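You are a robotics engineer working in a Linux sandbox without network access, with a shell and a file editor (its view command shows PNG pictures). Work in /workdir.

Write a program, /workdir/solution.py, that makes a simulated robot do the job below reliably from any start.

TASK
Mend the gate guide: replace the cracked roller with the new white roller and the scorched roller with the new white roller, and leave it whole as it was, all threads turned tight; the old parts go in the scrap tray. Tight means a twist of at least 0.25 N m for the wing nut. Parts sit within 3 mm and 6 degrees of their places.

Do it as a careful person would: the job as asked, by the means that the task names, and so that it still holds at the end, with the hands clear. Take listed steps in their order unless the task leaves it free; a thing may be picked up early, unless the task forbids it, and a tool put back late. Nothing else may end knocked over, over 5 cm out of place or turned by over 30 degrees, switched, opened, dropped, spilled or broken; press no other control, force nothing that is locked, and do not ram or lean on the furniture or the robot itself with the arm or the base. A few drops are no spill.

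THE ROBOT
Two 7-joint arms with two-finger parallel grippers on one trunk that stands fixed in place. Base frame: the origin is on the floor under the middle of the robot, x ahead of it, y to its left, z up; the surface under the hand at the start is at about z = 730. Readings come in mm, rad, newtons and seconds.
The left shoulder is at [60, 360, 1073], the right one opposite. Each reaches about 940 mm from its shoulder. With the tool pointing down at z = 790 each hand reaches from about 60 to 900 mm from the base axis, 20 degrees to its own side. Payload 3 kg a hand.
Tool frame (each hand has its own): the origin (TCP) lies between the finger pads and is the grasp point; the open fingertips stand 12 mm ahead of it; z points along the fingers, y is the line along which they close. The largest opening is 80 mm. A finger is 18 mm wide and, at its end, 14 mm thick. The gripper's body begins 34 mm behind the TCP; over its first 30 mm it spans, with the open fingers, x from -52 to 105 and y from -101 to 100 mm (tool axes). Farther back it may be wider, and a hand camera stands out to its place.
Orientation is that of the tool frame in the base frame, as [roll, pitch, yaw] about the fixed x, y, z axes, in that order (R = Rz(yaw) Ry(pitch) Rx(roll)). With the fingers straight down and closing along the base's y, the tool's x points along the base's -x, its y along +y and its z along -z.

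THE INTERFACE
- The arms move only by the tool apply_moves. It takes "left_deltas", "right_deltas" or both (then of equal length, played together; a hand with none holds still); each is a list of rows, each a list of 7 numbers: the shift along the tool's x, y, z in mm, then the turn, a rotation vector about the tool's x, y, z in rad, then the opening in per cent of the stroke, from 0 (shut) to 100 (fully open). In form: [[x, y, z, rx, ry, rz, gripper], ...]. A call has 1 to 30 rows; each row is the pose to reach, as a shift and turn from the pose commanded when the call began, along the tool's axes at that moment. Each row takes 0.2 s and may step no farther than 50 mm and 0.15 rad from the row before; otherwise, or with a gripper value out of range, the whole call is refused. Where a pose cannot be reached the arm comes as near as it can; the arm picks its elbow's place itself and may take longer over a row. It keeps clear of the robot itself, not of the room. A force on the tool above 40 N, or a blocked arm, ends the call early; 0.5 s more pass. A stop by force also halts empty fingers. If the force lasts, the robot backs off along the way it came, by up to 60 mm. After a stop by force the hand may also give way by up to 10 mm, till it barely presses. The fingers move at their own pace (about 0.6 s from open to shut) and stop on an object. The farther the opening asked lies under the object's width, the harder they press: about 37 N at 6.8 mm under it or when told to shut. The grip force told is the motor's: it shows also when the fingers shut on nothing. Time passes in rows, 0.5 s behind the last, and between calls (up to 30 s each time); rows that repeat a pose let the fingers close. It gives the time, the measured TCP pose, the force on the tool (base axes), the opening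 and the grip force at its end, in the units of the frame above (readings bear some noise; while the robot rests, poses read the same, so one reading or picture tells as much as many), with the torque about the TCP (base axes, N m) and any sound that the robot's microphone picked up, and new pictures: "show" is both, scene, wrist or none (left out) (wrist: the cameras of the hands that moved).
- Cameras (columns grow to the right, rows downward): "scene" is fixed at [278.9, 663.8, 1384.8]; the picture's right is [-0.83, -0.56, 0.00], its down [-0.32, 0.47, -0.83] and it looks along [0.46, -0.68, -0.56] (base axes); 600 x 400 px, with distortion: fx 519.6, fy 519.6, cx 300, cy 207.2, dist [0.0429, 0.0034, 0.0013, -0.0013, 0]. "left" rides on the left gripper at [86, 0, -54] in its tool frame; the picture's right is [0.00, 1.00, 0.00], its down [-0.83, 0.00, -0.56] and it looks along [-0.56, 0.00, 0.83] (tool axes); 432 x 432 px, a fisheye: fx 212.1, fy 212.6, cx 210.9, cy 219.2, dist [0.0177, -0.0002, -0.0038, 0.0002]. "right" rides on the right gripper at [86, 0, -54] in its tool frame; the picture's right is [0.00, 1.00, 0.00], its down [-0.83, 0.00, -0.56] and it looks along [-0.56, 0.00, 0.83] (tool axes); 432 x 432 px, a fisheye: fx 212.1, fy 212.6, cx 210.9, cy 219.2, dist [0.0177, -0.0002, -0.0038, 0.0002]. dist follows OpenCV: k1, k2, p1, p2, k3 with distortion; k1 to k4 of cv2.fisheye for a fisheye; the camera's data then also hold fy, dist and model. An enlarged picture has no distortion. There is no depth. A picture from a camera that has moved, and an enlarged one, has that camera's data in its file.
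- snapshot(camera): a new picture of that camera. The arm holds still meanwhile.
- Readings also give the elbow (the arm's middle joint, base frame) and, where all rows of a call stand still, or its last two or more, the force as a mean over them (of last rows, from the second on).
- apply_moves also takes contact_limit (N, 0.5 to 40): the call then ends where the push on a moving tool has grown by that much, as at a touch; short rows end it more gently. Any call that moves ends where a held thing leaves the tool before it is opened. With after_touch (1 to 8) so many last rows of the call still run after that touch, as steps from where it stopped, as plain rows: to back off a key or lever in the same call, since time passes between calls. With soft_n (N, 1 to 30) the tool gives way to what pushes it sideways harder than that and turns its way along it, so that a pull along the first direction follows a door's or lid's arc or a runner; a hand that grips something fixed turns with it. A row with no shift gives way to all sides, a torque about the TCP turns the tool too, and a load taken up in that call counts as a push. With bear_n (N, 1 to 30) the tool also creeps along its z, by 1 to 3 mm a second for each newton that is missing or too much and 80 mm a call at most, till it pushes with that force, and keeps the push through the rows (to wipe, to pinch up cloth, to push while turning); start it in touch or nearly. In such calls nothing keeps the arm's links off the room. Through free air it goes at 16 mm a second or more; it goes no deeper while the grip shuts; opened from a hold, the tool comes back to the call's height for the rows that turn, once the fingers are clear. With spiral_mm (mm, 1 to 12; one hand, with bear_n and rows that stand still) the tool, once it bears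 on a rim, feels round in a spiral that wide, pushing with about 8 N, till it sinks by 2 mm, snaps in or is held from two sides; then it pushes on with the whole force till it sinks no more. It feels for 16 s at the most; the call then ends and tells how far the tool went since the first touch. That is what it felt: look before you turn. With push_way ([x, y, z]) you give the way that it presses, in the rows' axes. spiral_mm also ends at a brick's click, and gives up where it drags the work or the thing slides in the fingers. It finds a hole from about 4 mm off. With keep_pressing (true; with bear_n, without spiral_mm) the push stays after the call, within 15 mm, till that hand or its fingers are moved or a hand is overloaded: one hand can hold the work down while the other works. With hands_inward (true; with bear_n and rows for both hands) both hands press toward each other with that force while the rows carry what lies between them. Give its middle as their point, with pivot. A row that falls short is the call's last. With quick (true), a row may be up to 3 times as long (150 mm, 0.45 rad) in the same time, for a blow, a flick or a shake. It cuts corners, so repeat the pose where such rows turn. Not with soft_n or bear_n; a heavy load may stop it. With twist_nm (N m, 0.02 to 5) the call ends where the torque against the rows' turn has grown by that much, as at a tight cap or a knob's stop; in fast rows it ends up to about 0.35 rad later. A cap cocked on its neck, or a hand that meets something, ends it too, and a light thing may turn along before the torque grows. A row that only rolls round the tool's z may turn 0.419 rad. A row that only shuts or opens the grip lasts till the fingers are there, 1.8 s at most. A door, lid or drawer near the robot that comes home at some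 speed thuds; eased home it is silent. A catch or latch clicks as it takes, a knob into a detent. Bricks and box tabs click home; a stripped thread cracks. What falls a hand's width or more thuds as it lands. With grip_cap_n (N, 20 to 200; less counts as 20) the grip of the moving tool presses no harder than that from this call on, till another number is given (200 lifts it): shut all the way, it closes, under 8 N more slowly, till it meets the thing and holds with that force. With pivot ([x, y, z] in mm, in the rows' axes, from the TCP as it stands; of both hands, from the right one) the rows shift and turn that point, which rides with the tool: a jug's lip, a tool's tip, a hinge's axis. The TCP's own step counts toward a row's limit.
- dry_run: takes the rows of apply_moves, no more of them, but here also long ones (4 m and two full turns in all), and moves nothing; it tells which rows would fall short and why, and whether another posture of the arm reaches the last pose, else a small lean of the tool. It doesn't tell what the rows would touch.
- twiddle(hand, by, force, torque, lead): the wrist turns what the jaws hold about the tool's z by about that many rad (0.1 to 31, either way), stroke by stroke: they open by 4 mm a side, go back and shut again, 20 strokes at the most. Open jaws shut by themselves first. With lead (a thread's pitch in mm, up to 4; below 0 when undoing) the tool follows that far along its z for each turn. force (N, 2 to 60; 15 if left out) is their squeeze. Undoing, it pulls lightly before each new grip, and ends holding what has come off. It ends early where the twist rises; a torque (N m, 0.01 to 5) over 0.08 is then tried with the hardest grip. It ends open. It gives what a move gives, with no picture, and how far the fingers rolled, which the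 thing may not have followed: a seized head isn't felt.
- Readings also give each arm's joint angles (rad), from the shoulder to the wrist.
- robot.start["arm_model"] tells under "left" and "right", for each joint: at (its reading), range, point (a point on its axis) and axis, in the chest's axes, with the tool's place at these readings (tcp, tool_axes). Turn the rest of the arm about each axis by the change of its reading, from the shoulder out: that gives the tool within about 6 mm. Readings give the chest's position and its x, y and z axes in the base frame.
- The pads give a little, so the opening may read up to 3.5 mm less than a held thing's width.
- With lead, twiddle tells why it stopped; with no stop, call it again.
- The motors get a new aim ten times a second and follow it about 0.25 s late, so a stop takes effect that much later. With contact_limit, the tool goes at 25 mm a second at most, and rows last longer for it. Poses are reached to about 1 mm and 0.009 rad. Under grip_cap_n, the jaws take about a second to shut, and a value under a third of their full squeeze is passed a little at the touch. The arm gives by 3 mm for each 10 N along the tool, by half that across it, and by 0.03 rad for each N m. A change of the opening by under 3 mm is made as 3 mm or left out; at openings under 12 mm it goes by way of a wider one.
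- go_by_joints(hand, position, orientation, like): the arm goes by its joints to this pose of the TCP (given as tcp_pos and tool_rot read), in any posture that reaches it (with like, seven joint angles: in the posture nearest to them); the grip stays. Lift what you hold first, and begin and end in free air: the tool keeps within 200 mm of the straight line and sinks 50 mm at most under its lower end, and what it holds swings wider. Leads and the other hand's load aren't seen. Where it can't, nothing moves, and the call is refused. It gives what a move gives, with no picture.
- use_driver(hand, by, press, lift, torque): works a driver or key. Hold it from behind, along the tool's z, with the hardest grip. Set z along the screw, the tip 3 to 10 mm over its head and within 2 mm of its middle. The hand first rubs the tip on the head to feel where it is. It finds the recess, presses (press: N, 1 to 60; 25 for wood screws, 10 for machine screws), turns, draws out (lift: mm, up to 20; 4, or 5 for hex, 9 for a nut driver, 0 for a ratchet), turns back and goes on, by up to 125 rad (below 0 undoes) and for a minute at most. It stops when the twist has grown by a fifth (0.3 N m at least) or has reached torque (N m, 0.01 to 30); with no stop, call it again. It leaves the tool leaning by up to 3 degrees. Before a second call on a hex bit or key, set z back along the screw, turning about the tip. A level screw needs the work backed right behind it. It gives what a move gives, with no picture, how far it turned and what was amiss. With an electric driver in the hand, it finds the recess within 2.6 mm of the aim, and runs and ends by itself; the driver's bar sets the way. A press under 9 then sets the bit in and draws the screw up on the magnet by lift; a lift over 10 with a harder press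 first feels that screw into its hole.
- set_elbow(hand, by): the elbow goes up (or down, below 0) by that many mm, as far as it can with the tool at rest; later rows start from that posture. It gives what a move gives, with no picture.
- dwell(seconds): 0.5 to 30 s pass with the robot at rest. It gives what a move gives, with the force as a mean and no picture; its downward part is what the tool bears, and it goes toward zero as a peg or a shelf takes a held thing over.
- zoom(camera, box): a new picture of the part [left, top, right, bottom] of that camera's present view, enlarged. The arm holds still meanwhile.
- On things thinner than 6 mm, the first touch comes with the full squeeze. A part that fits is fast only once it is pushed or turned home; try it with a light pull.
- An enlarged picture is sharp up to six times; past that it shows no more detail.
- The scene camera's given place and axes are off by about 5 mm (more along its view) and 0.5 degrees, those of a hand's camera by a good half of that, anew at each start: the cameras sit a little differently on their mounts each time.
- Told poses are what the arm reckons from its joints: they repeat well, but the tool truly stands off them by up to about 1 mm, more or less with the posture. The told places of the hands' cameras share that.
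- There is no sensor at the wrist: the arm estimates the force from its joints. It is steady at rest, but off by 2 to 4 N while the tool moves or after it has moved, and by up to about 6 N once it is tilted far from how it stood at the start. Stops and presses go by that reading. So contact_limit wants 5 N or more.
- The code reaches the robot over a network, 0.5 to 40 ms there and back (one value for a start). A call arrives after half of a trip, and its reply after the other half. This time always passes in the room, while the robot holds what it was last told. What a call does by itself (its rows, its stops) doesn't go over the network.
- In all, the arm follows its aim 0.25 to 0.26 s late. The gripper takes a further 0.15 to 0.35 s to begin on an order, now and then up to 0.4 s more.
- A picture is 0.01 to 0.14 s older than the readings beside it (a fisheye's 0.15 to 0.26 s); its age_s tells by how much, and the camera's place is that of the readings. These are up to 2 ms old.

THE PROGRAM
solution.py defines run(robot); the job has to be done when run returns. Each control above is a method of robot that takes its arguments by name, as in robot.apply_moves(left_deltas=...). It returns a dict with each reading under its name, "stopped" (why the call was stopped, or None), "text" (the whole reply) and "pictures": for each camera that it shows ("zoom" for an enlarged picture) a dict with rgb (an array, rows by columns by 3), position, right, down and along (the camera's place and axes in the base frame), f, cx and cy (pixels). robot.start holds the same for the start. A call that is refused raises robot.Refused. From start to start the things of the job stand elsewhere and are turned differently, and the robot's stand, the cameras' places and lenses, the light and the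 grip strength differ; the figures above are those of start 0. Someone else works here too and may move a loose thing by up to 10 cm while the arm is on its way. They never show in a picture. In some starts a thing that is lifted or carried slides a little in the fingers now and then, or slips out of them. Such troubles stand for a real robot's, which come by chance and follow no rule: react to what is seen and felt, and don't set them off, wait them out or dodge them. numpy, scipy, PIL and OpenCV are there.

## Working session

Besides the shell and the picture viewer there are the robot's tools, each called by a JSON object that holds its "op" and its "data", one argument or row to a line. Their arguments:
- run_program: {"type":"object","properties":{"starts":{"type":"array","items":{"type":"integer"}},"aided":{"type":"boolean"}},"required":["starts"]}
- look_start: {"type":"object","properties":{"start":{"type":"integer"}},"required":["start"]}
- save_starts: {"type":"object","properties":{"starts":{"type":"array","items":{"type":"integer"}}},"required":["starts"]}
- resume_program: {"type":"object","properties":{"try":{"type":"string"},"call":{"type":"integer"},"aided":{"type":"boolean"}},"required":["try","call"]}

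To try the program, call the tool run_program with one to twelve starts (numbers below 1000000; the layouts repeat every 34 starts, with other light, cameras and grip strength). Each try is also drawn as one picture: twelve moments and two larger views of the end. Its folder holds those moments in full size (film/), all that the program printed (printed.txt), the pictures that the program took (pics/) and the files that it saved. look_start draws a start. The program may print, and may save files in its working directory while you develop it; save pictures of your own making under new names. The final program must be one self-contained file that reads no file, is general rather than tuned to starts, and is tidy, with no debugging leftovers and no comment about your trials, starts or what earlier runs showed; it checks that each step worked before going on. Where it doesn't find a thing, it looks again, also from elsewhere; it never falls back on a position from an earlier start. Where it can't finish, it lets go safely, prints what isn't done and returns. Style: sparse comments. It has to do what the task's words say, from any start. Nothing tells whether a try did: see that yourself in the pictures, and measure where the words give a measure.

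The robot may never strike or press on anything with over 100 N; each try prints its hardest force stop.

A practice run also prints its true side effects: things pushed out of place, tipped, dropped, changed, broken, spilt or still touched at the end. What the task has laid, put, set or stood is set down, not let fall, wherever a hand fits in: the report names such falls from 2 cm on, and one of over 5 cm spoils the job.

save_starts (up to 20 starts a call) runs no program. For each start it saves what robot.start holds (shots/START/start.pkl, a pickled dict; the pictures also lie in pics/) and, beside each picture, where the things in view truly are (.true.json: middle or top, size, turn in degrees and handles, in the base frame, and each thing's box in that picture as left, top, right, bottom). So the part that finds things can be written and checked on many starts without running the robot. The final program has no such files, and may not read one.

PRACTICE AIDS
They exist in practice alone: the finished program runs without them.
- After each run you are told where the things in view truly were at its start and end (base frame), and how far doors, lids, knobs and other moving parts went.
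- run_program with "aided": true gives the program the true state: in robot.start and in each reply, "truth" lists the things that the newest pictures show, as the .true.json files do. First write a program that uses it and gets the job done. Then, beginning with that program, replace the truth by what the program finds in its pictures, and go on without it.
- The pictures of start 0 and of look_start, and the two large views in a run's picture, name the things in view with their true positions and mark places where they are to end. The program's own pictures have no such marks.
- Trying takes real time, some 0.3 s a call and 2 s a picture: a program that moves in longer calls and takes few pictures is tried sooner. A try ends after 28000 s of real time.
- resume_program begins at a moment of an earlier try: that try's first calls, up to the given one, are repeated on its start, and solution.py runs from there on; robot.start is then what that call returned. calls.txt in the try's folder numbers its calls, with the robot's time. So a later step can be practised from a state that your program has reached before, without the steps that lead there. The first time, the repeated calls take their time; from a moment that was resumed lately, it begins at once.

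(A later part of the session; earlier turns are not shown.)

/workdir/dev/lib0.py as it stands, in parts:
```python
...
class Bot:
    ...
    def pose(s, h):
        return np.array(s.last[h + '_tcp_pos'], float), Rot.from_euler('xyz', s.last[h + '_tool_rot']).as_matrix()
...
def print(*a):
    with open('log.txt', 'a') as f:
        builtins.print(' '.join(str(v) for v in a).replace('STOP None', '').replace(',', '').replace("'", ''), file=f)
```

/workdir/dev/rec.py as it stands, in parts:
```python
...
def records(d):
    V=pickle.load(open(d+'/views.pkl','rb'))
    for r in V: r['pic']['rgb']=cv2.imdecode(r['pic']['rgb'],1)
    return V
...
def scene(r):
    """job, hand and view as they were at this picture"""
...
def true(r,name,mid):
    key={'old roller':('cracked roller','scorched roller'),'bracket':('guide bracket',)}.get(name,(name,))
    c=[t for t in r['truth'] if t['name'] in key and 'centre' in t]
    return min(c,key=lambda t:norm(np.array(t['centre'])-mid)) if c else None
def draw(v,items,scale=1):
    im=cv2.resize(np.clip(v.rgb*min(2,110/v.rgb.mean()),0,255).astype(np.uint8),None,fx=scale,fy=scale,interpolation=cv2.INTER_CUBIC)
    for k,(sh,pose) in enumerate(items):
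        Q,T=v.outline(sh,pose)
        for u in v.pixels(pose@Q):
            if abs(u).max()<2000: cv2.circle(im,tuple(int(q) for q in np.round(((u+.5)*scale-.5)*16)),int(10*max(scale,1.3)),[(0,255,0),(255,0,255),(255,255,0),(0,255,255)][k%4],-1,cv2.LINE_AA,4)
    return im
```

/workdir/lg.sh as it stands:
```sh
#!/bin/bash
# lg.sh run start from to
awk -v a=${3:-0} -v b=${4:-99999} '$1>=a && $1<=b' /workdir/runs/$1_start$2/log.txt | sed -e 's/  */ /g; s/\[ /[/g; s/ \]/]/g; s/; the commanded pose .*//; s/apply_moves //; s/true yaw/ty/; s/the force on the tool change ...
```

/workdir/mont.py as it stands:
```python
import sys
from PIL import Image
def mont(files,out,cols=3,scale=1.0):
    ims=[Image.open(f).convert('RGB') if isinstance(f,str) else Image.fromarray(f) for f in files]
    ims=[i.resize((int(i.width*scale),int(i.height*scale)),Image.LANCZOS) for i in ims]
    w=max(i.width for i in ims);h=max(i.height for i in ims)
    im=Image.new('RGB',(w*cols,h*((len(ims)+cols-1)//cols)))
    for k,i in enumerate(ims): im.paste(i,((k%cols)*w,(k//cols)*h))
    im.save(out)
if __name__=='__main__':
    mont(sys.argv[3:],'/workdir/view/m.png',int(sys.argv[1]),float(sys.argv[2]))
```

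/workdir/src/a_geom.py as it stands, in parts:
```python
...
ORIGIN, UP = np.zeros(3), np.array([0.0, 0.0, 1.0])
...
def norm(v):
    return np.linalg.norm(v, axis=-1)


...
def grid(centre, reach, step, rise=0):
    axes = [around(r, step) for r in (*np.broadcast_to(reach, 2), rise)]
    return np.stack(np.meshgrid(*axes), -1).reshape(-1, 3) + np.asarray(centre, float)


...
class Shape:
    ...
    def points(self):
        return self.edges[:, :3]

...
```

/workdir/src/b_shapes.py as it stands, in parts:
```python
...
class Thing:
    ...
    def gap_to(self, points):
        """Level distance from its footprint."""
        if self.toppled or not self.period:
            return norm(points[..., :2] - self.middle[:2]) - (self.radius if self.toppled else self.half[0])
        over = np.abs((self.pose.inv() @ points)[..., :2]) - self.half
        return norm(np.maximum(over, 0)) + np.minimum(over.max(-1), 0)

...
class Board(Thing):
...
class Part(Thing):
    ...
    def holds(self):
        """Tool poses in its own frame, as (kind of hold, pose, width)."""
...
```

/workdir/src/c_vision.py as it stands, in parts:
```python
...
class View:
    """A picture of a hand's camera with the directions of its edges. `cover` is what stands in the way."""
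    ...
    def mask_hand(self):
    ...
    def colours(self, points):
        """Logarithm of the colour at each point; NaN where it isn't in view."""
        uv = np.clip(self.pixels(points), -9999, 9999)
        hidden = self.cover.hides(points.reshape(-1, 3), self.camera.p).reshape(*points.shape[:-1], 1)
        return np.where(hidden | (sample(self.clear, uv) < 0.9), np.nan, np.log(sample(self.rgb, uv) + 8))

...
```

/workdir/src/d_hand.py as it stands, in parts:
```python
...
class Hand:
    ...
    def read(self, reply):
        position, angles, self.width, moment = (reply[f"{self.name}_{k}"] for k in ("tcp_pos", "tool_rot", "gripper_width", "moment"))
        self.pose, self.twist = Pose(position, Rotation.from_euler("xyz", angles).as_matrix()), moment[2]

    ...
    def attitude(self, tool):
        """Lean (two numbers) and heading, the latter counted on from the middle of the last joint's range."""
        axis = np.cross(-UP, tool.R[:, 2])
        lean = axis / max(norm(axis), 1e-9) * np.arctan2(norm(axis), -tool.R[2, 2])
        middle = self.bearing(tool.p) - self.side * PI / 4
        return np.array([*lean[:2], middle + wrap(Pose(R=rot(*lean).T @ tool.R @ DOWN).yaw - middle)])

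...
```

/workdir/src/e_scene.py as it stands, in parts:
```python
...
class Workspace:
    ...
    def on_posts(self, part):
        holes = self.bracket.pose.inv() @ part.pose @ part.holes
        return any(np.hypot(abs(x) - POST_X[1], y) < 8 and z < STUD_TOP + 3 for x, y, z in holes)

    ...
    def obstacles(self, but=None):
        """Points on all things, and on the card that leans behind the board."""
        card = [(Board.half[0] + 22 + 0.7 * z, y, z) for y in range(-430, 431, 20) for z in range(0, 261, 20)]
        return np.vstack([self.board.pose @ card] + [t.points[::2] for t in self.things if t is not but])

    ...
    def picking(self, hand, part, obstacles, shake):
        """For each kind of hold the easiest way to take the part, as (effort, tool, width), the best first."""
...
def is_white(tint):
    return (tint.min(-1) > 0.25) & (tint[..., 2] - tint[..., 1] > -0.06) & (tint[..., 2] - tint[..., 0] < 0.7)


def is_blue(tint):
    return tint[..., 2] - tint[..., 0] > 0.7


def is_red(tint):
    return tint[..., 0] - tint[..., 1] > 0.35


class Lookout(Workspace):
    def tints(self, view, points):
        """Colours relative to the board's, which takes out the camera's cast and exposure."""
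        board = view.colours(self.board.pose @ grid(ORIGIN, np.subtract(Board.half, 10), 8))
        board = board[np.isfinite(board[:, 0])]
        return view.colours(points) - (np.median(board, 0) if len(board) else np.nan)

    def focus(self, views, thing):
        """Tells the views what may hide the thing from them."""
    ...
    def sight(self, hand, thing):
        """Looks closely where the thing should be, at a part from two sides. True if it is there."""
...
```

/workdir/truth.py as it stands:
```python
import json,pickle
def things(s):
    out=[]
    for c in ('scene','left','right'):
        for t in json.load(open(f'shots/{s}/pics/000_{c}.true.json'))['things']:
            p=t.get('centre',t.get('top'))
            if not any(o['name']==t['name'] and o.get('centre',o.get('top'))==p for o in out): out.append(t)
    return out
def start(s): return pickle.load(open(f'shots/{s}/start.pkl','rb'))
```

View /workdir/runs/021_start102/film.png

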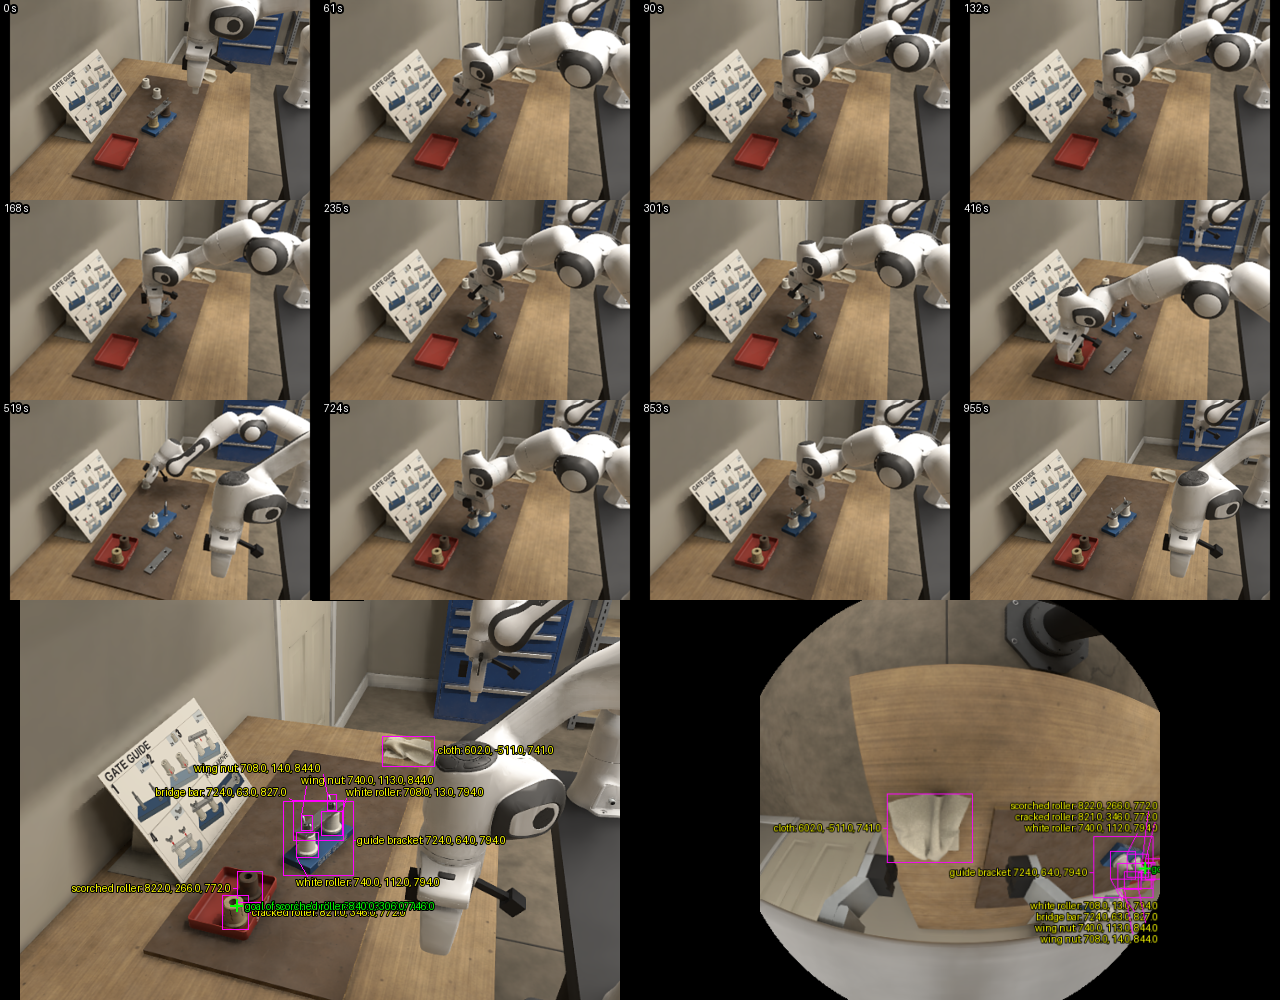

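```bash
cd /workdir && cp solution.py old/solution_021.py && cp -r src old/src2 && grep -l "slipped" runs/*/printed.txt | tr '\n' ' '; echo; for d in $(grep -l "slipped" runs/01[0-9]*/printed.txt runs/00*/printed.txt| xargs -n1 dirname); do echo "== $d"; grep -n -B4 -A3 -E "left the|leaves|slipped|no longer" $d/log.txt | cut -c1-190 | grep -E "pick|left the|leaves|slipp|no longer|sight|HUNT" ; done | head -120
```

```text
runs/019_start16/printed.txt runs/019_start18/printed.txt runs/019_start19/printed.txt runs/019_start31/printed.txt runs/020_start20/printed.txt runs/020_start22/printed.txt runs/020_start23/printed.txt runs/020_start24/printed.txt runs/020_start25/printed.txt runs/020_start26/printed.txt runs/020_start27/printed.txt runs/020_start28/printed.txt runs/021_start102/printed.txt 
== runs/019_start16
34- 161  362.7   sight v30 right True 0.85 bridge bar [675.1   8.7 827. ] yaw -114.3 tilt 0.6 | ERR [ 1.1 -0.3  0. ] true yaw -114.0 tilt 0
35- 161  362.7   pick right bridge bar 31.8 [675.2   8.6 835. ] [ 0.5  0.4 65.7] stretch 630 cost 0.7 to board
37: 166  375.0    ! apply_moves stopped in row 9 (right hand): the held thing left the tool; the commanded pose is now the measured one
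39- 174  382.6   sight v33 right True 0.85 bridge bar [675.    9.3 827.5] yaw -114.3 tilt 0.3 | ERR [1.  0.3 0.5] true yaw -114.0 tilt 0
55- 218  459.7   sight v46 left True 0.85 old roller [819.8 290.9 772.5] yaw -95.2 tilt 0.1 | ERR [-0.2 -0.1  0.5] true yaw -96.0 tilt 0
56- 224  471.3   sight v48 right True 0.83 white roller [792.7 -61.1 768.7] yaw -0.9 tilt 0.1 | ERR [ 0.7 -0.1  0.7] true yaw 169.0 tilt 0
57- 224  471.3   pick right white roller 39.5 [792.8 -61.1 792.2] [ 4.  -7.  29.1] stretch 681 cost 2.8 to bracket
59: 230  484.5    ! apply_moves heard: thud | stopped in row 6 (right hand): the held thing left the tool; the commanded pose is now the measured one
60- 237  492.0   sight v50 right True 0.86 white roller [793.4 -61.6 770. ] yaw -0.9 tilt 0.3 | ERR [1.4 0.4 2. ] true yaw -180.0 tilt 0
61- 242  499.4   sight v52 right True 0.84 white roller [793.5 -61.8 768.9] yaw -0.9 tilt 0.0 | ERR [1.5 0.2 0.9] true yaw -180.0 tilt 0
62- 242  499.4   pick right white roller 39.5 [793.5 -61.9 792.4] [ 3.9 -7.  29.1] stretch 681 cost 2.8 to bracket
== runs/019_start18
75- 271  552.1   sight v63 right True 0.94 bridge bar [ 611.6 -264.3  746.8] yaw -35.8 tilt 0.1 | ERR [-0.4 -1.3 -0.2] true yaw -35.0 tilt 0
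76- 271  552.1   pick right bridge bar 31.8 [ 611.6 -264.3  755.1] [ -0.1  -0.1 -35.8] stretch 484 cost 0.6 to bracket
78: 277  564.0    ! apply_moves stopped in row 5 (right hand): the held thing left the tool; the commanded pose is now the measured one
79- 284  571.3   sight v65 right True 0.96 bridge bar [ 610.7 -266.   747.2] yaw -35.3 tilt 0.1 | ERR [-1.3 -1.   0.2] true yaw -35.0 tilt 0
80- 289  577.8   sight v67 right True 0.94 bridge bar [ 610.6 -265.8  747.3] yaw -35.4 tilt 0.2 | ERR [-1.4 -0.8  0.3] true yaw -35.0 tilt 0
81- 289  577.8   pick right bridge bar 31.8 [ 610.6 -265.8  755.3] [ -0.1  -0.2 -35.4] stretch 483 cost 0.6 to bracket
110- 393  783.0   sight v89 left True 0.70 wing nut [ 633.6 -143.4  754.6] yaw 20.9 tilt 0.0 | ERR [ 0.6 -0.4  0.6] true yaw 21.0 tilt 0
111- 393  783.0   pick left wing nut 19.5 [ 633.6 -143.4  756.8] [ 1.5 -3.8 20.9] stretch 678 cost 1.6 to bracket
113: 399  795.5    ! apply_moves stopped in row 5 (left hand): the held thing left the tool; the commanded pose is now the measured one
114- 406  802.6   sight v91 left True 0.74 wing nut [ 634.4 -144.2  756.8] yaw 21.5 tilt 0.1 | ERR [ 0.4 -0.2  2.8] true yaw 22.0 tilt 0
115- 411  809.6   sight v93 left True 0.73 wing nut [ 634.5 -144.   755.2] yaw 21.6 tilt 0.0 | ERR [ 0.5 -0.   1.2] true yaw 22.0 tilt 0
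116- 411  809.6   pick left wing nut 19.5 [ 634.5 -144.   757.2] [ 1.5 -3.7 21.6] stretch 679 cost 1.6 to bracket
== runs/019_start19
26- 136  320.3   sight v24 right True 0.70 wing nut [702.6 -54.4 853.6] yaw 24.5 tilt 0.4 | ERR [ 0.6 -0.4  0.6] true yaw -156.0 tilt 0
27- 136  320.3   pick right wing nut 19.5 [702.6 -54.4 855.6] [ 0.4  0.2 24.5] stretch 624 cost 0.6 to board
29: 142  333.9    ! apply_moves heard: thud | stopped in row 8 (right hand): the held thing left the tool; the commanded pose is now the measured one
30- 149  341.3   sight v26 right False 0.12 wing nut [ 609.3 -126.2  754. ] yaw 23.2 tilt 0.0 | ERR [-27.7 -22.2   0. ] true yaw -154.0 tilt 0
31- 149  341.3   HUNT wing nut cpu 23
== runs/019_start31
34- 160  359.3   sight v30 right True 0.80 bridge bar [ 751.2 -253.6  827. ] yaw -79.1 tilt 2.0 | ERR [ 0.2 -0.6  0. ] true yaw -79.0 tilt 0
35- 160  359.3   pick right bridge bar 31.8 [ 751.  -253.7  835. ] [  0.5  -1.9 100.9] stretch 605 cost 0.9 to board
37: 166  376.2    ! apply_moves stopped in row 19 (right hand): the held thing left the tool; the commanded pose is now the measured one
38- 173  383.6   sight v32 right True 0.86 bridge bar [636.7 -38.2 747.5] yaw -79.0 tilt 0.1 | ERR [-0.3 -0.2  0.5] true yaw -79.0 tilt 0
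63- 240  513.9   sight v52 right True 0.53 old roller [566.3 115.4 768.7] yaw -46.8 tilt 0.1 | ERR [-0.7 -0.6  0.7] true yaw -46.0 tilt 0
64- 246  526.0   sight v54 left True 0.60 old roller [566.8 116.2 768.9] yaw -46.8 tilt 0.0 | ERR [-0.2  0.2  0.9] true yaw -46.0 tilt 0
65- 246  526.0   pick left old roller 39.5 [566.8 116.2 792.4] [ -0.    0.  -31.8] stretch 480 cost 0.3 to scrap tray
67: 252  539.4    ! apply_moves stopped in row 12 (left hand): the held thing left the tool; the commanded pose is now the measured one
68- 259  546.8   sight v56 left False 0.07 old roller [748.1 246.4 768.6] yaw -46.3 tilt 0.0 | ERR [36.1 25.4  0.6] true yaw -43.0 tilt 0
69- 259  546.8   HUNT old roller cpu 40
107- 363  712.8   sight v90 right True 0.62 wing nut [ 740.9 -202.8  853.2] yaw 13.2 tilt 0.6 | ERR [-0.1 -0.8  0.2] true yaw -166.0 tilt 0
111: 393  812.5    ! apply_moves stopped in row 1 (right hand): the held thing left the tool; the commanded pose is now the measured one
114- 403  821.2   sight v93 right True 0.58 wing nut [ 740.9 -203.2  843.7] yaw -16.7 tilt 0.5 | ERR [-0.1 -1.2 -0.3] true yaw 164.0 tilt 0
```

```bash
cd /workdir && cat dev/summ.py dev/hunts.py dev/rec.py dev/sub.py l2.sh; ls dev; sed -n 1,12p runs/021_start102/calls.txt | cut -c1-200
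```

```text
import sys,glob,re,numpy as np
for d in sorted(glob.glob(f'/workdir/runs/{sys.argv[1]}_start*'),key=lambda d:int(d.split('start')[-1])):
    L=open(d+'/log.txt').read().split('\n');o=[];step=-1;b=None;b0=None;low={}
    for l in L:
        w=l.split()
        if len(w)<3: continue
        m=re.search(r'(brack|calib) .* bracket \[([^\]]*)\] yaw (\S+)',l)
        if m: b=np.array([*map(float,m.group(2).split()[:2]),float(m.group(3))])
        if w[2] in('STEP','END'):
            if b0 is not None and abs(b-b0).max()>2.2: o.append(f'drift{np.round(b-b0).astype(int).tolist()}')
            b0=b;step+=1;o.append(f'|{step}')
        if w[2]=='calib': o.append('fl%.1f'%(float(m.group(2).split()[2])-794)+('' if ' -52.0 ' in l else '!SORT')+('' if 'True' in l else '!FALSE'))
        if w[2]=='lower' and float(w[4])>1.9: o.append(f'{w[0]}:short{w[4]}')
        if w[2] in('FEEL','HUNT','CRASH','DROP'): o.append(f'{w[0]}:{w[2]}-{w[4] if len(w)>4 else w[3]}')
        if w[2]=='station': o.append('st')
        if w[2]=='pick': o.append('pickFalse' if w[3]=='False' else 'p')
        if w[2]=='unscrew': o.append('u')
        if w[2]=='tight': o.append(w[3][0]+w[5]+':'+','.join(l.split('[')[1].strip(']').split(', ')[-2:]))
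        if w[2] in('sight','brack') and w[5]=='True': low[w[7]]=min(low.get(w[7],1),float(w[6]))
        if w[2]=='load':
            low['load']=min(low.get('load',1),float(w[5]))
            s=re.findall(r'\[([^\]]*)\]',l);p,r=(np.array(x.split(),float) for x in s[:2])
            if abs(p).max()>3 or abs(r).max()>5: o.append(f'{w[0]}:slid{np.round(p).astype(int).tolist()}{np.round(r).astype(int).tolist()}'.replace(' ',''))
        if w[2]=='!' and not any(k in l for k in('torque grew','changed by as much','sank and bears')): o.append(f'{w[0]}:!'+l.split('):')[-1][:30].strip().replace(' ','_'))
    print(d.split('start')[-1],' '.join(o),' '.join(f'{k[:3]}{v:.2f}' for k,v in low.items() if v<.6))
exec(open('/workdir/dev/rec.py').read())
import re
def hunts(pattern):
    for d in sorted(glob.glob(pattern)):
        L=open(d+'/log.txt').read().split('\n');V=None;seen=set()
        for i,l in enumerate(L):
            if ' HUNT ' in l and 'bracket' not in l:
                k=int(re.search(r'station v(\d+)',next(m for m in L[i:] if 'station' in m)).group(1))
                V=V or records(d);j,h,v=scene(V[k]);th=j.things[V[k]['part']]
                key={'old roller':('cracked roller','scorched roller')}.get(th.name,(th.name,))
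                c=[t for t in V[k]['truth']+V[k-1]['truth'] if t['name'] in key and 'centre' in t and all(norm(o.middle-t['centre'])>12 for o in j.things if o is not th and o.name==th.name)]
                t=min(c,key=lambda t:norm(th.middle-t['centre']))
                if tuple(t['centre']) in seen: continue
                seen.add(tuple(t['centre']))
                yield d,V,k,t
if __name__=='__main__' and sys.argv[0].endswith('hunts.py'):
    ims=[]
    for d,V,k,t in hunts(sys.argv[1]):
        print(d[5:],k,t['name'],t['centre'],t['yaw'],t['tilt'])
        j,h,v=scene(V[k]);im=draw(v,[]);u=v.pixels(np.array(t['centre']))
        cv2.circle(im,tuple(int(q) for q in u),45,(0,255,0),1);cv2.putText(im,d[-2:]+' '+str(k),(5,20),0,.7,(255,255,0),2);ims.append(cv2.resize(im,(380,380)))
    while len(ims)%5: ims.append(ims[0]*0)
    cv2.imwrite('view/m.png',np.vstack([np.hstack(ims[i:i+5]) for i in range(0,len(ims),5)])[...,::-1])
import sys; sys.path.insert(0,'/workdir')
import glob,pickle,time
for f in sorted(glob.glob('/workdir/src/[a-z]_*.py')): exec(compile(open(f).read(),f,'exec'))
from truth import start
from mont import mont
np.set_printoptions(precision=1,suppress=True,linewidth=200)
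def P(t): return None if t is None else Pose(*t)
def records(d):
    V=pickle.load(open(d+'/views.pkl','rb'))
    for r in V: r['pic']['rgb']=cv2.imdecode(r['pic']['rgb'],1)
    return V
class _R: start=start(0)
def scene(r):
    """job, hand and view as they were at this picture"""
    j=Job(_R);j.board.pose=P(r['board']);j.things=[]
    for cls,name,pose,seat,m in r['things']:
        t=globals()[cls](name,P(pose))
        if cls not in('Bracket','Tray'): t.seat=P(seat);t.mounted=m
        j.things.append(t)
    if len(j.things)>4:
        j.bracket,j.tray=j.things[:2];j.new=j.things[2:4];j.bar=j.things[4];j.nuts=j.things[5:7];j.old=j.things[7:]
    h=[h for h in j.hands if h.name==r['hand']][0];h.mount=P(r['mount']);h.width=r['width'];h.floor=r['floor']
    h.load=j.things[r['load']] if r['load'] is not None else None;h.load_pose=P(r['load_pose'])
    v=View(h,r['pic'],r['width']);h.pose=h.aim=v.tool;h.look=lambda *a,**k:v
    return j,h,v
def true(r,name,mid):
    key={'old roller':('cracked roller','scorched roller'),'bracket':('guide bracket',)}.get(name,(name,))
    c=[t for t in r['truth'] if t['name'] in key and 'centre' in t]
    return min(c,key=lambda t:norm(np.array(t['centre'])-mid)) if c else None
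def draw(v,items,scale=1):
    im=cv2.resize(np.clip(v.rgb*min(2,110/v.rgb.mean()),0,255).astype(np.uint8),None,fx=scale,fy=scale,interpolation=cv2.INTER_CUBIC)
    for k,(sh,pose) in enumerate(items):
        Q,T=v.outline(sh,pose)
        for u in v.pixels(pose@Q):
            if abs(u).max()<2000: cv2.circle(im,tuple(int(q) for q in np.round(((u+.5)*scale-.5)*16)),int(10*max(scale,1.3)),[(0,255,0),(255,0,255),(255,255,0),(0,255,255)][k%4],-1,cv2.LINE_AA,4)
    return im
def sub(p,*pairs):
    s=open(p).read()
    for a,b in pairs:
        assert s.count(a)==1,(p,a,s.count(a))
        s=s.replace(a,b)
    open(p,'w').write(s)
#!/bin/bash
echo "== $2"; W=220 /workdir/lg.sh $1 $2 $3 $4 | grep -v "stopped in row .*: F\| brack " | sed 's/ yaw [-0-9.]* tilt/ t/; s/ ty [-0-9.]* tilt/ t/; s/white roller/WR/g; s/wing nut/N/g; s/old roller/OR/g; s/bridge bar/B/g; s/ stretch / s/; s/ True / /; s/^ \([0-9]*\) [0-9.]* /\1 /'
cal.pkl
e1.py
e2.py
e3.py
e4.py
e5.py
e6.py
e7.py
e8.py
e9.py
errs.py
hooks.py
hunts.py
ins.py
lib0.py
lib1.py
m1.py
m2.py
m3.py
moved.py
rec.py
sub.py
summ.py
t_bev.py
t_cal.py
t_o.py
t_plan.py
t_sight.py
t_sort.py
t_stud.py
t_survey.py
x1.py
x_drop.py
x_off.py
1 2.3 s apply_moves
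2 2.3 s snapshot
3 4.5 s apply_moves
4 4.5 s snapshot
5 17.8 s apply_moves
6 22.1 s apply_moves
7 22.1 s zoom
8 25.5 s apply_moves
9 25.5 s zoom
10 28.8 s apply_moves
11 28.8 s zoom
12 28.9 s zoom
```

```bash
cd /workdir && tail -22 runs/020_start24/log.txt | cut -c1-210; cat runs/020_start24/printed.txt | tail -2 | cut -c1-200; python3 dev/hunts.py 'runs/020_*'
```

```text
  20   47.6 STEP take off the first wing nut cpu 17
  20   47.6   unscrew
  22   52.3   brack v10 left True 0.89 bracket [752.4   1.3 794.8] yaw -120.4 tilt 0.0 | ERR [-0.6  0.3  0.8] true yaw -120.0 tilt 0
  26   54.9   sight v12 left True 0.62 wing nut [778.8  46.3 844.9] yaw -120.4 tilt 0.7 | ERR [-0.2  0.3  0.9] true yaw -120.0 tilt 0
  29   61.3   lower short 0.6 off [0.1 0.5 0.6] w 36.9 stretch 697 None
  68  167.1   brack v13 left True 0.87 bracket [752.7   2.2 794.8] yaw -120.6 tilt 0.1 | ERR [-0.3  1.2  0.8] true yaw -120.0 tilt 0
  72  169.7   sight v15 left True 0.70 wing nut [779.1  46.4 853.6] yaw -24.5 tilt 0.6 | ERR [0.1 0.4 0.6] true yaw 156.0 tilt 0
  72  169.7   pick left wing nut 19.5 [779.1  46.4 855.6] [ -0.3  -0.5 -24.5] stretch 694 cost 1.5 to board
  75  178.1   lower short -0.2 off [ 0.7  0.  -0.2] w 42.0 stretch 694 None
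  77  180.7 DROP - wing_nut [763.2  49.7 864.8] on bracket [-46.2 -15.1 122. ]
  79  183.4    ! apply_moves heard: thud
  87  193.9   sight v17 left False 0.03 wing nut [646.6  75.5 754.8] yaw -26.2 tilt 0.0 | ERR [-59.4  17.5   4.8] true yaw -108.0 tilt 120
  87  193.9   HUNT wing nut cpu 20
  91  200.7   station v19 2 [646.6  75.5 762. ] 8 [[706.0, 58.0, 750.0], 120]
  95  213.5   HUNTED v21 0.72 cpu 27 wing nut [705.5  57.8 752.1] yaw -107.9 tilt 120.4 | ERR [-0.5 -0.2  2.1] true yaw -108.0 tilt 120
 100  219.2   sight v23 left True 0.76 wing nut [706.   58.2 750.1] yaw -107.0 tilt 119.6 | ERR [-0.   0.2  0.1] true yaw -108.0 tilt 120
 100  219.2   pick left wing nut 48.0 [710.8  56.8 759.1] [ -4.  -17.6 -17.2] stretch 589 cost 35.2 to board
 103  227.6   lower short 0.4 off [-0.5  0.   0.4] w 69.9 stretch 589 None
 107  234.1   load v24 True 0.75 w 47.7 slid [-0.  -0.1 -0.1] [0.9 0.3 0.6] wing nut [613.6 -10.  816.4] yaw -124.5 tilt 109.3 | ERR [0.6 0.  0.4] true yaw -123.0 tilt 108
 109  239.1   lower short 0.1 off [ 0.  -0.   0.1] w 47.7 stretch 521 wing nut
 115  244.9   sight v26 left True 0.71 wing nut [612.7  -7.1 751.4] yaw -123.0 tilt 99.8 | ERR [-0.3  0.9  0.4] true yaw -123.0 tilt 100
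 118  252.5 END cpu 30
the wing nut slipped out of the fingers
Stopped: no hand can take the wing nut where it lies. Not done: take off the first wing nut, take off the second wing nut, take off the bar, replace the cracked roller, replace the scorched roller, pu
020_start20 37 wing nut [675.0, -93.0, 751.0] 168.0 100
020_start22 47 white roller [761.0, -7.0, 788.0] -34.0 0
020_start22 99 wing nut [592.0, -130.0, 754.0] -164.0 0
020_start23 28 wing nut [675.0, -46.0, 844.0] -153.0 0
020_start24 19 wing nut [706.0, 58.0, 750.0] -108.0 120
020_start25 54 scorched roller [648.0, 54.0, 794.0] -91.0 0
020_start25 100 wing nut [665.0, 202.0, 754.0] -172.0 0
020_start26 34 bridge bar [629.0, -72.0, 747.0] -61.0 180
020_start26 58 white roller [697.0, -9.0, 788.0] -31.0 0
020_start26 81 white roller [731.0, -181.0, 765.0] -76.0 98
020_start27 28 wing nut [616.0, -52.0, 754.0] -115.0 0
020_start27 41 bridge bar [632.0, -6.0, 756.0] -99.0 42
020_start28 28 wing nut [655.0, -335.0, 754.0] 160.0 0
020_start28 37 bridge bar [672.0, -309.0, 747.0] -73.0 180
020_start28 60 scorched roller [826.0, -46.0, 765.0] 107.0 98
```

```bash
cd /workdir && cat > dev/t1.py <<'E'
exec(open('/workdir/dev/rec.py').read())
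V=records('runs/020_start24')
ims=[]
for k in (22,23,24,25,26):
    j,h,v=scene(V[k]);th=j.things[V[k]['part']]
    ims.append(cv2.resize(draw(v,[]),(400,400)))
j,h,v=scene(V[26]);v2=View(h,V[25]['pic'],V[25]['width']);th=j.things[V[26]['part']]
vs=[v2,v];h.look=lambda *a:vs.pop(0);j.turn_aside=lambda h:True
print(j.sight(h,th),th.pose.R.round(2).tolist(),th.pose.p, th.points[:,2].min())
print([ (th.pose@f).p for f,w in th.grips], th.pose@np.array([(24.4,0,17.8),(-24.4,0,17.8)]))
for hand in j.hands:
    r=j.picking(hand,th,j.obstacles(th),0);print(len(r),[(round(c,1),np.degrees(hand.attitude(t)).round()) for c,t,w in r][:20])
print(len(list(th.holds())))
cv2.imwrite('view/m.png',np.hstack(ims)[...,::-1])
E
python3 dev/t1.py
```

```text
True [[-0.54, -0.24, 0.81], [-0.83, -0.05, -0.56], [0.18, -0.97, -0.17]] [602.9  -0.3 753.4] 742.5220582533713
[array([614.3,  -8.2, 751. ]), array([617.4, -10.3, 750.4])] [[604.3 -30.5 754.7]
 [630.4   9.8 746. ]]
0 []
0 []
46
```

View /workdir/view/m.png

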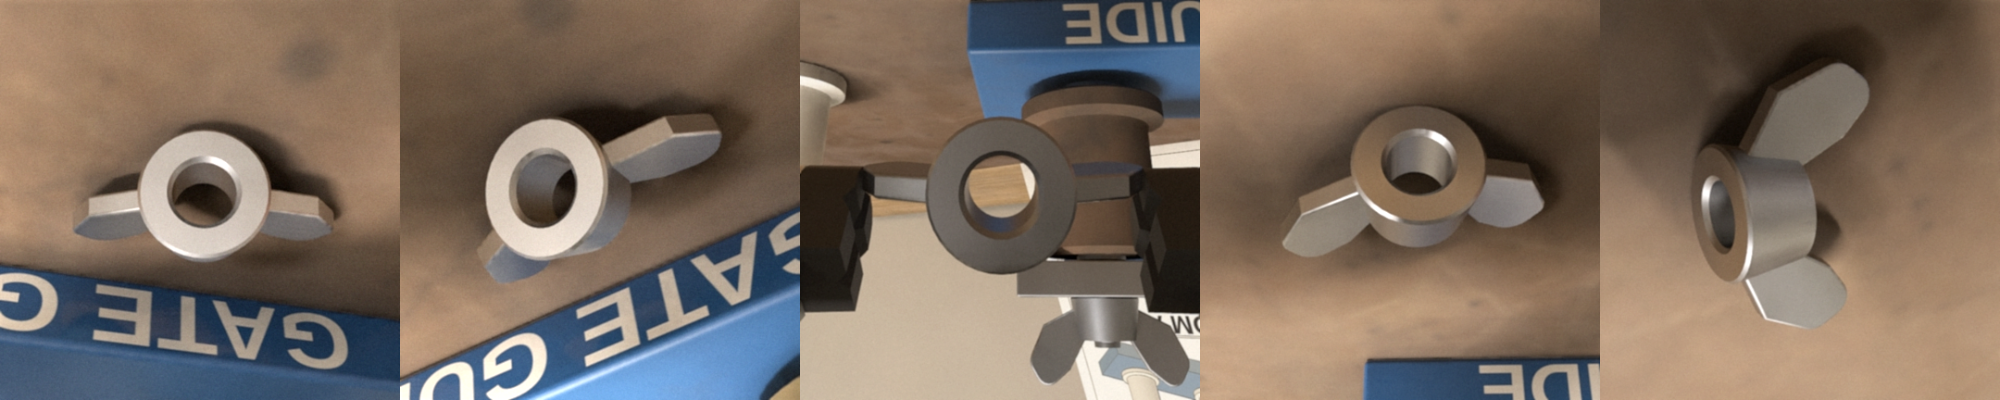

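```bash
cd /workdir && for s in 23 27 28; do echo == $s; grep -E "DROP|HUNT|station" runs/020_start$s/log.txt | cut -c1-170 | tail -17 | head -9; done; cat > dev/t2.py <<'E'
exec(open('/workdir/dev/rec.py').read())
ims=[]
for s,ks in ((23,(27,28)),(27,(40,41)),(28,(59,60))):
    V=records(f'runs/020_start{s}')
    for k in ks:
        j,h,v=scene(V[k]);v.mask_hand();print(v.rgb.shape,v.lens['f'],v.noise)
        ims.append(np.vstack([cv2.resize(draw(v,[]),(330,330),interpolation=cv2.INTER_AREA),cv2.resize(np.dstack([v.field[...,2]*v.clear*255]*3).astype(np.uint8),(330,330),interpolation=cv2.INTER_AREA)]))
cv2.imwrite('view/m.png',np.hstack(ims)[...,::-1])
E
python3 dev/t2.py
```

```text
== 23
 145  340.5 DROP - wing_nut [676.4 -46.1 864.4] on bracket [ 65.8  -8.9 122. ]
 155  354.1   HUNT wing nut cpu 23
 159  360.9   station v28 2 [ 617.9 -158.   762. ] 12 [[675.0, -46.0, 844.0], 0]
 167  380.9   station v32 45 [ 617.9 -158.   762. ] 12 [[675.0, -46.0, 844.0], 0]
 171  419.2   station v34 2 [538.5 -77.8 762. ] 12 [[675.0, -46.0, 844.0], 0]
 179  441.6   station v38 2 [ 537.1 -357.8  762. ] 12 [[675.0, -46.0, 844.0], 0]
 187  463.8   station v42 2 [828.5 -79.3 762. ] 12 [[675.0, -46.0, 844.0], 0]
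 195  486.9   station v46 2 [ 827.1 -359.3  762. ] 12 [[675.0, -46.0, 844.0], 0]
 204  515.1   station v50 2 [539.9 202.2 762. ] 9 [[675.0, -46.0, 844.0], 0]
== 27
 228  627.8   station v55 2 [762.6  10.9 762. ] 16 [[632.0, -6.0, 756.0], 42]
 237  676.7   station v59 2 [ 760.1 -269.1  762. ] 16 [[632.0, -6.0, 756.0], 42]
 246  724.6   station v63 2 [475.2 293.5 762. ] 16 [[632.0, -6.0, 756.0], 42]
 254  764.7   station v67 2 [765.2 290.9 762. ] 16 [[632.0, -6.0, 756.0], 42]
 262  808.1   station v71 2 [477.7 573.5 762. ] 16 [[632.0, -6.0, 756.0], 42]
 270  847.4   station v75 2 [767.7 570.9 762. ] 16 [[632.0, -6.0, 756.0], 42]
 274  881.9   HUNTED v77 0.67 cpu 518 bridge bar [818.2 424.7 760.5] yaw -91.8 tilt 104.3 | ERR [186.2 430.7   4.5] true yaw -99.0 tilt 42
 279  889.8   HUNT bridge bar cpu 519
 283  897.2   station v81 2 [818.2 424.7 762. ] 16 [[632.0, -6.0, 756.0], 42]
== 28
 182  402.3   HUNT bridge bar cpu 31
 186  409.9   station v37 2 [ 728.6 -398.8  762. ] 16 [[672.0, -309.0, 747.0], 180]
 190  442.0   HUNTED v39 0.84 cpu 57 bridge bar [ 672.3 -309.   746.9] yaw 107.2 tilt 0.3 | ERR [ 0.3  0.  -0.1] true yaw -73.0 tilt 180
 247  551.2 DROP - old_roller [ 737.6 -204.5  863.2] on bracket [ 23.2   4.  122. ]
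 257  566.4   HUNT old roller cpu 68
 262  578.7   station v60 3 [605.7  94.9 762. ] 10 [[826.0, -46.0, 765.0], 98]
 266  594.3   station v62 13 [605.7  94.9 762. ] 12 [[826.0, -46.0, 765.0], 98]
 270  630.8   station v64 3 [565.2  93.  762. ] 10 [[826.0, -46.0, 765.0], 98]
 278  653.6   station v68 3 [854.8 106.7 762. ] 10 [[826.0, -46.0, 765.0], 98]
(432, 432, 3) 340.5 0.02656936412677169
(432, 432, 3) 342.1 0.02594822784885764
(432, 432, 3) 257.9 0.018594207940623164
(432, 432, 3) 257.8 0.019055590964853764
(432, 432, 3) 323.0 0.03013606183230877
(432, 432, 3) 323.2 0.02841883571818471
```

View /workdir/view/m.png

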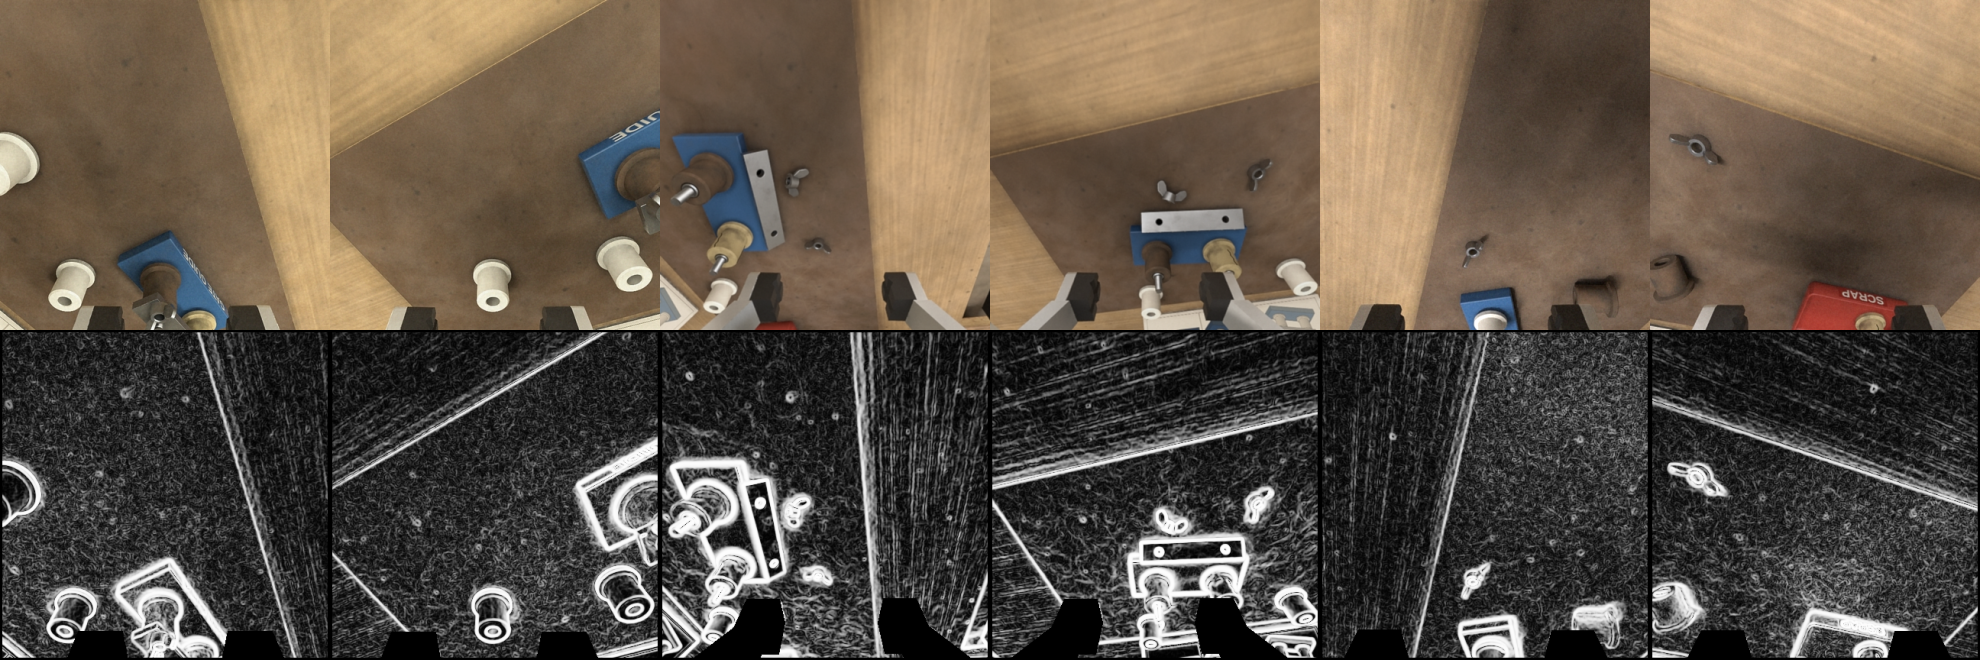

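```bash
cd /workdir && cat > dev/t3.py <<'E'
exec(open('/workdir/dev/rec.py').read())
import warnings;warnings.simplefilter('ignore')
np.set_printoptions(precision=2)
S={}
for d in sorted(glob.glob('runs/019_*')+glob.glob('runs/020_*')):
    V=records(d)
    for k,r in enumerate(V[:-1]):
        if 'sight' in r['who'] and r['part'] is not None and r['part']>1 and k%2==0:
            j,h,v=scene(r);th=j.things[r['part']];t=true(r,th.name,th.middle)
            if t is None or norm(th.middle-t['centre'])>3 or j.on_posts(th): continue
            j.focus([v],th)
            pr=th.middle+(th.points-th.middle)*.6
            T=j.tints(v,pr);S.setdefault(t['name']+(' tray' if j.tray.gap_to(th.middle)<0 else ''),[]).append([*np.nanmedian(T,0),np.nanmedian(T[:,2]-T[:,0]),is_red(T).mean(),is_blue(T).mean(),is_white(T).mean()])
for n,a in S.items():
    print(n,len(a));print(np.nanpercentile(a,[0,10,50,90,100],axis=0))
E
python3 dev/t3.py
```

```text
wing nut 65
[[-0.63 -0.62 -0.58  0.12  0.    0.    0.04]
 [-0.46 -0.35 -0.28  0.17  0.    0.    0.07]
 [-0.08 -0.    0.11  0.22  0.    0.    0.22]
 [ 0.08  0.22  0.33  0.26  0.    0.    0.32]
 [ 0.27  0.4   0.53  0.28  0.    0.    0.5 ]]
bridge bar 30
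[[-0.21 -0.07  0.02  0.19  0.    0.    0.  ]
 [-0.11  0.01  0.11  0.21  0.    0.    0.  ]
 [ 0.04  0.17  0.3   0.24  0.    0.    0.01]
 [ 0.19  0.33  0.44  0.28  0.    0.    0.31]
 [ 0.51  0.66  0.8   0.38  0.    0.    0.78]]
cracked roller tray 29
[[-0.52 -0.06 -0.27  0.21  0.    0.    0.  ]
 [-0.29  0.19 -0.01  0.26  0.    0.    0.  ]
 [-0.12  0.38  0.22  0.36  0.    0.    0.  ]
 [ 0.11  0.77  0.65  0.54  0.    0.01  0.  ]
 [ 0.17  0.86  0.73  0.56  0.    0.03  0.  ]]
white roller 21
[[0.02 0.1  0.11 0.1  0.   0.   0.19]
 [0.27 0.39 0.44 0.14 0.   0.   0.54]
 [0.43 0.55 0.61 0.2  0.   0.   0.75]
 [0.74 0.88 1.01 0.23 0.   0.   0.91]
 [0.81 0.94 1.03 0.27 0.   0.   0.94]]
scorched roller tray 17
[[-0.55 -0.57 -0.66 -0.09  0.    0.    0.  ]
 [-0.51 -0.51 -0.62 -0.02  0.    0.    0.  ]
 [-0.2   0.15  0.13  0.31  0.    0.    0.  ]
 [-0.09  0.31  0.31  0.45  0.    0.    0.  ]
 [-0.07  0.38  0.37  0.48  0.    0.02  0.  ]]
scorched roller 5
[[-0.4  -0.46 -0.58 -0.08  0.    0.    0.  ]
 [-0.38 -0.41 -0.48 -0.06  0.    0.    0.  ]
 [-0.16 -0.19 -0.23 -0.02  0.    0.    0.  ]
 [-0.02 -0.02 -0.02 -0.    0.    0.    0.  ]
 [-0.    0.    0.    0.    0.    0.    0.  ]]
```

```bash
cd /workdir && cat > dev/t3.py <<'E'
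exec(open('/workdir/dev/rec.py').read())
import warnings;warnings.simplefilter('ignore')
np.set_printoptions(precision=2)
S={}
for d in sorted(glob.glob('runs/019_*')+glob.glob('runs/020_*')):
    V=records(d);ref={};j5=scene(V[5])[0]
    g=j5.board.pose@grid(ORIGIN,np.subtract(Board.half,10),8)
    for r in V[:2]:
        j,h,v=scene(r);v.mask_hand();ref[h.name]=np.nanmedian(v.colours(g),0)
        T=v.colours(j5.board.pose@grid([-260,0,-12],(40,300),8))-ref[h.name];S.setdefault('table',[]).append(np.nanmedian(np.c_[T[:,1],T[:,2]-T[:,0],T[:,2]-T[:,1],T[:,0]-T[:,1]],0))
    for k,r in enumerate(V[:-1]):
        if 'sight' in r['who'] and r['part'] is not None and k%2==0:
            j,h,v=scene(r);th=j.things[r['part']];t=true(r,th.name,th.middle)
            if t is None or norm(th.middle-t['centre'])>3 or r['part']>1 and j.on_posts(th): continue
            j.focus([v],th)
            pr=th.middle+(th.points-th.middle)*.6 if r['part']>1 else th.pose@grid([0,0,(20,4)[r['part']]],20,5)
            for n,p in ((t['name']+(' tray' if j.tray.gap_to(th.middle)<0 else ''),pr),('board',g[np.min([o.gap_to(g) for o in j.things],0)>25])):
                T=v.colours(p)-ref[h.name];S.setdefault(n,[]).append(np.nanmedian(np.c_[T[:,1],T[:,2]-T[:,0],T[:,2]-T[:,1],T[:,0]-T[:,1]],0))
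print('g  b-r  b-g  r-g')
for n,a in S.items():
    print(n,len(a),*np.nanpercentile(a,[0,10,50,90,100],axis=0).T)
E
python3 dev/t3.py
```

```text
g  b-r  b-g  r-g
table 40 [0.4  0.47 0.57 0.61 0.68] [-0.1  -0.1  -0.08 -0.07 -0.04] [-0.11 -0.11 -0.1  -0.09 -0.07] [-0.04 -0.03 -0.01 -0.01  0.  ]
guide bracket 363 [-0.36 -0.07  0.2   0.53  0.82] [0.36 0.94 1.06 1.1  1.15] [0.17 0.44 0.49 0.5  0.52] [-0.64 -0.6  -0.57 -0.51 -0.18]
board 535 [-0.56 -0.04  0.27  0.52  0.78] [-0.69 -0.02  0.01  0.04  0.08] [-0.08 -0.03 -0.01  0.01  0.06] [-0.06 -0.04 -0.02 -0.01  0.69]
wing nut 65 [-0.38 -0.11  0.14  0.33  0.55] [0.13 0.2  0.26 0.29 0.31] [0.05 0.08 0.11 0.12 0.14] [-0.17 -0.16 -0.15 -0.11 -0.08]
bridge bar 30 [0.05 0.14 0.35 0.71 1.07] [0.23 0.26 0.28 0.34 0.35] [0.08 0.1  0.11 0.15 0.16] [-0.19 -0.18 -0.17 -0.16 -0.15]
cracked roller tray 29 [0.06 0.21 0.56 0.78 0.81] [-0.15 -0.13 -0.06 -0.01 -0.  ] [-0.17 -0.15 -0.12 -0.1  -0.09] [-0.1  -0.09 -0.07 -0.04 -0.  ]
white roller 21 [0.38 0.43 0.78 0.96 1.01] [0.13 0.18 0.23 0.25 0.27] [0.01 0.05 0.08 0.1  0.11] [-0.16 -0.16 -0.15 -0.12 -0.12]
scorched roller tray 17 [-0.76 -0.55 -0.11  0.25  0.29] [-0.12 -0.09 -0.01  0.02  0.02] [-0.09 -0.06 -0.02 -0.01 -0.  ] [-0.04 -0.03 -0.01  0.03  0.04]
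scorched roller 5 [-0.54 -0.49 -0.23  0.11  0.14] [-0.04 -0.03  0.    0.02  0.02] [-0.04 -0.03 -0.02 -0.02 -0.01] [-0.04 -0.03 -0.03 -0.    0.01]
scrap tray tray 5 [-0.27 -0.22  0.01  0.05  0.07] [-0.64 -0.64 -0.6  -0.59 -0.59] [-0.02 -0.01  0.02  0.02  0.02] [0.61 0.61 0.62 0.62 0.63]
```

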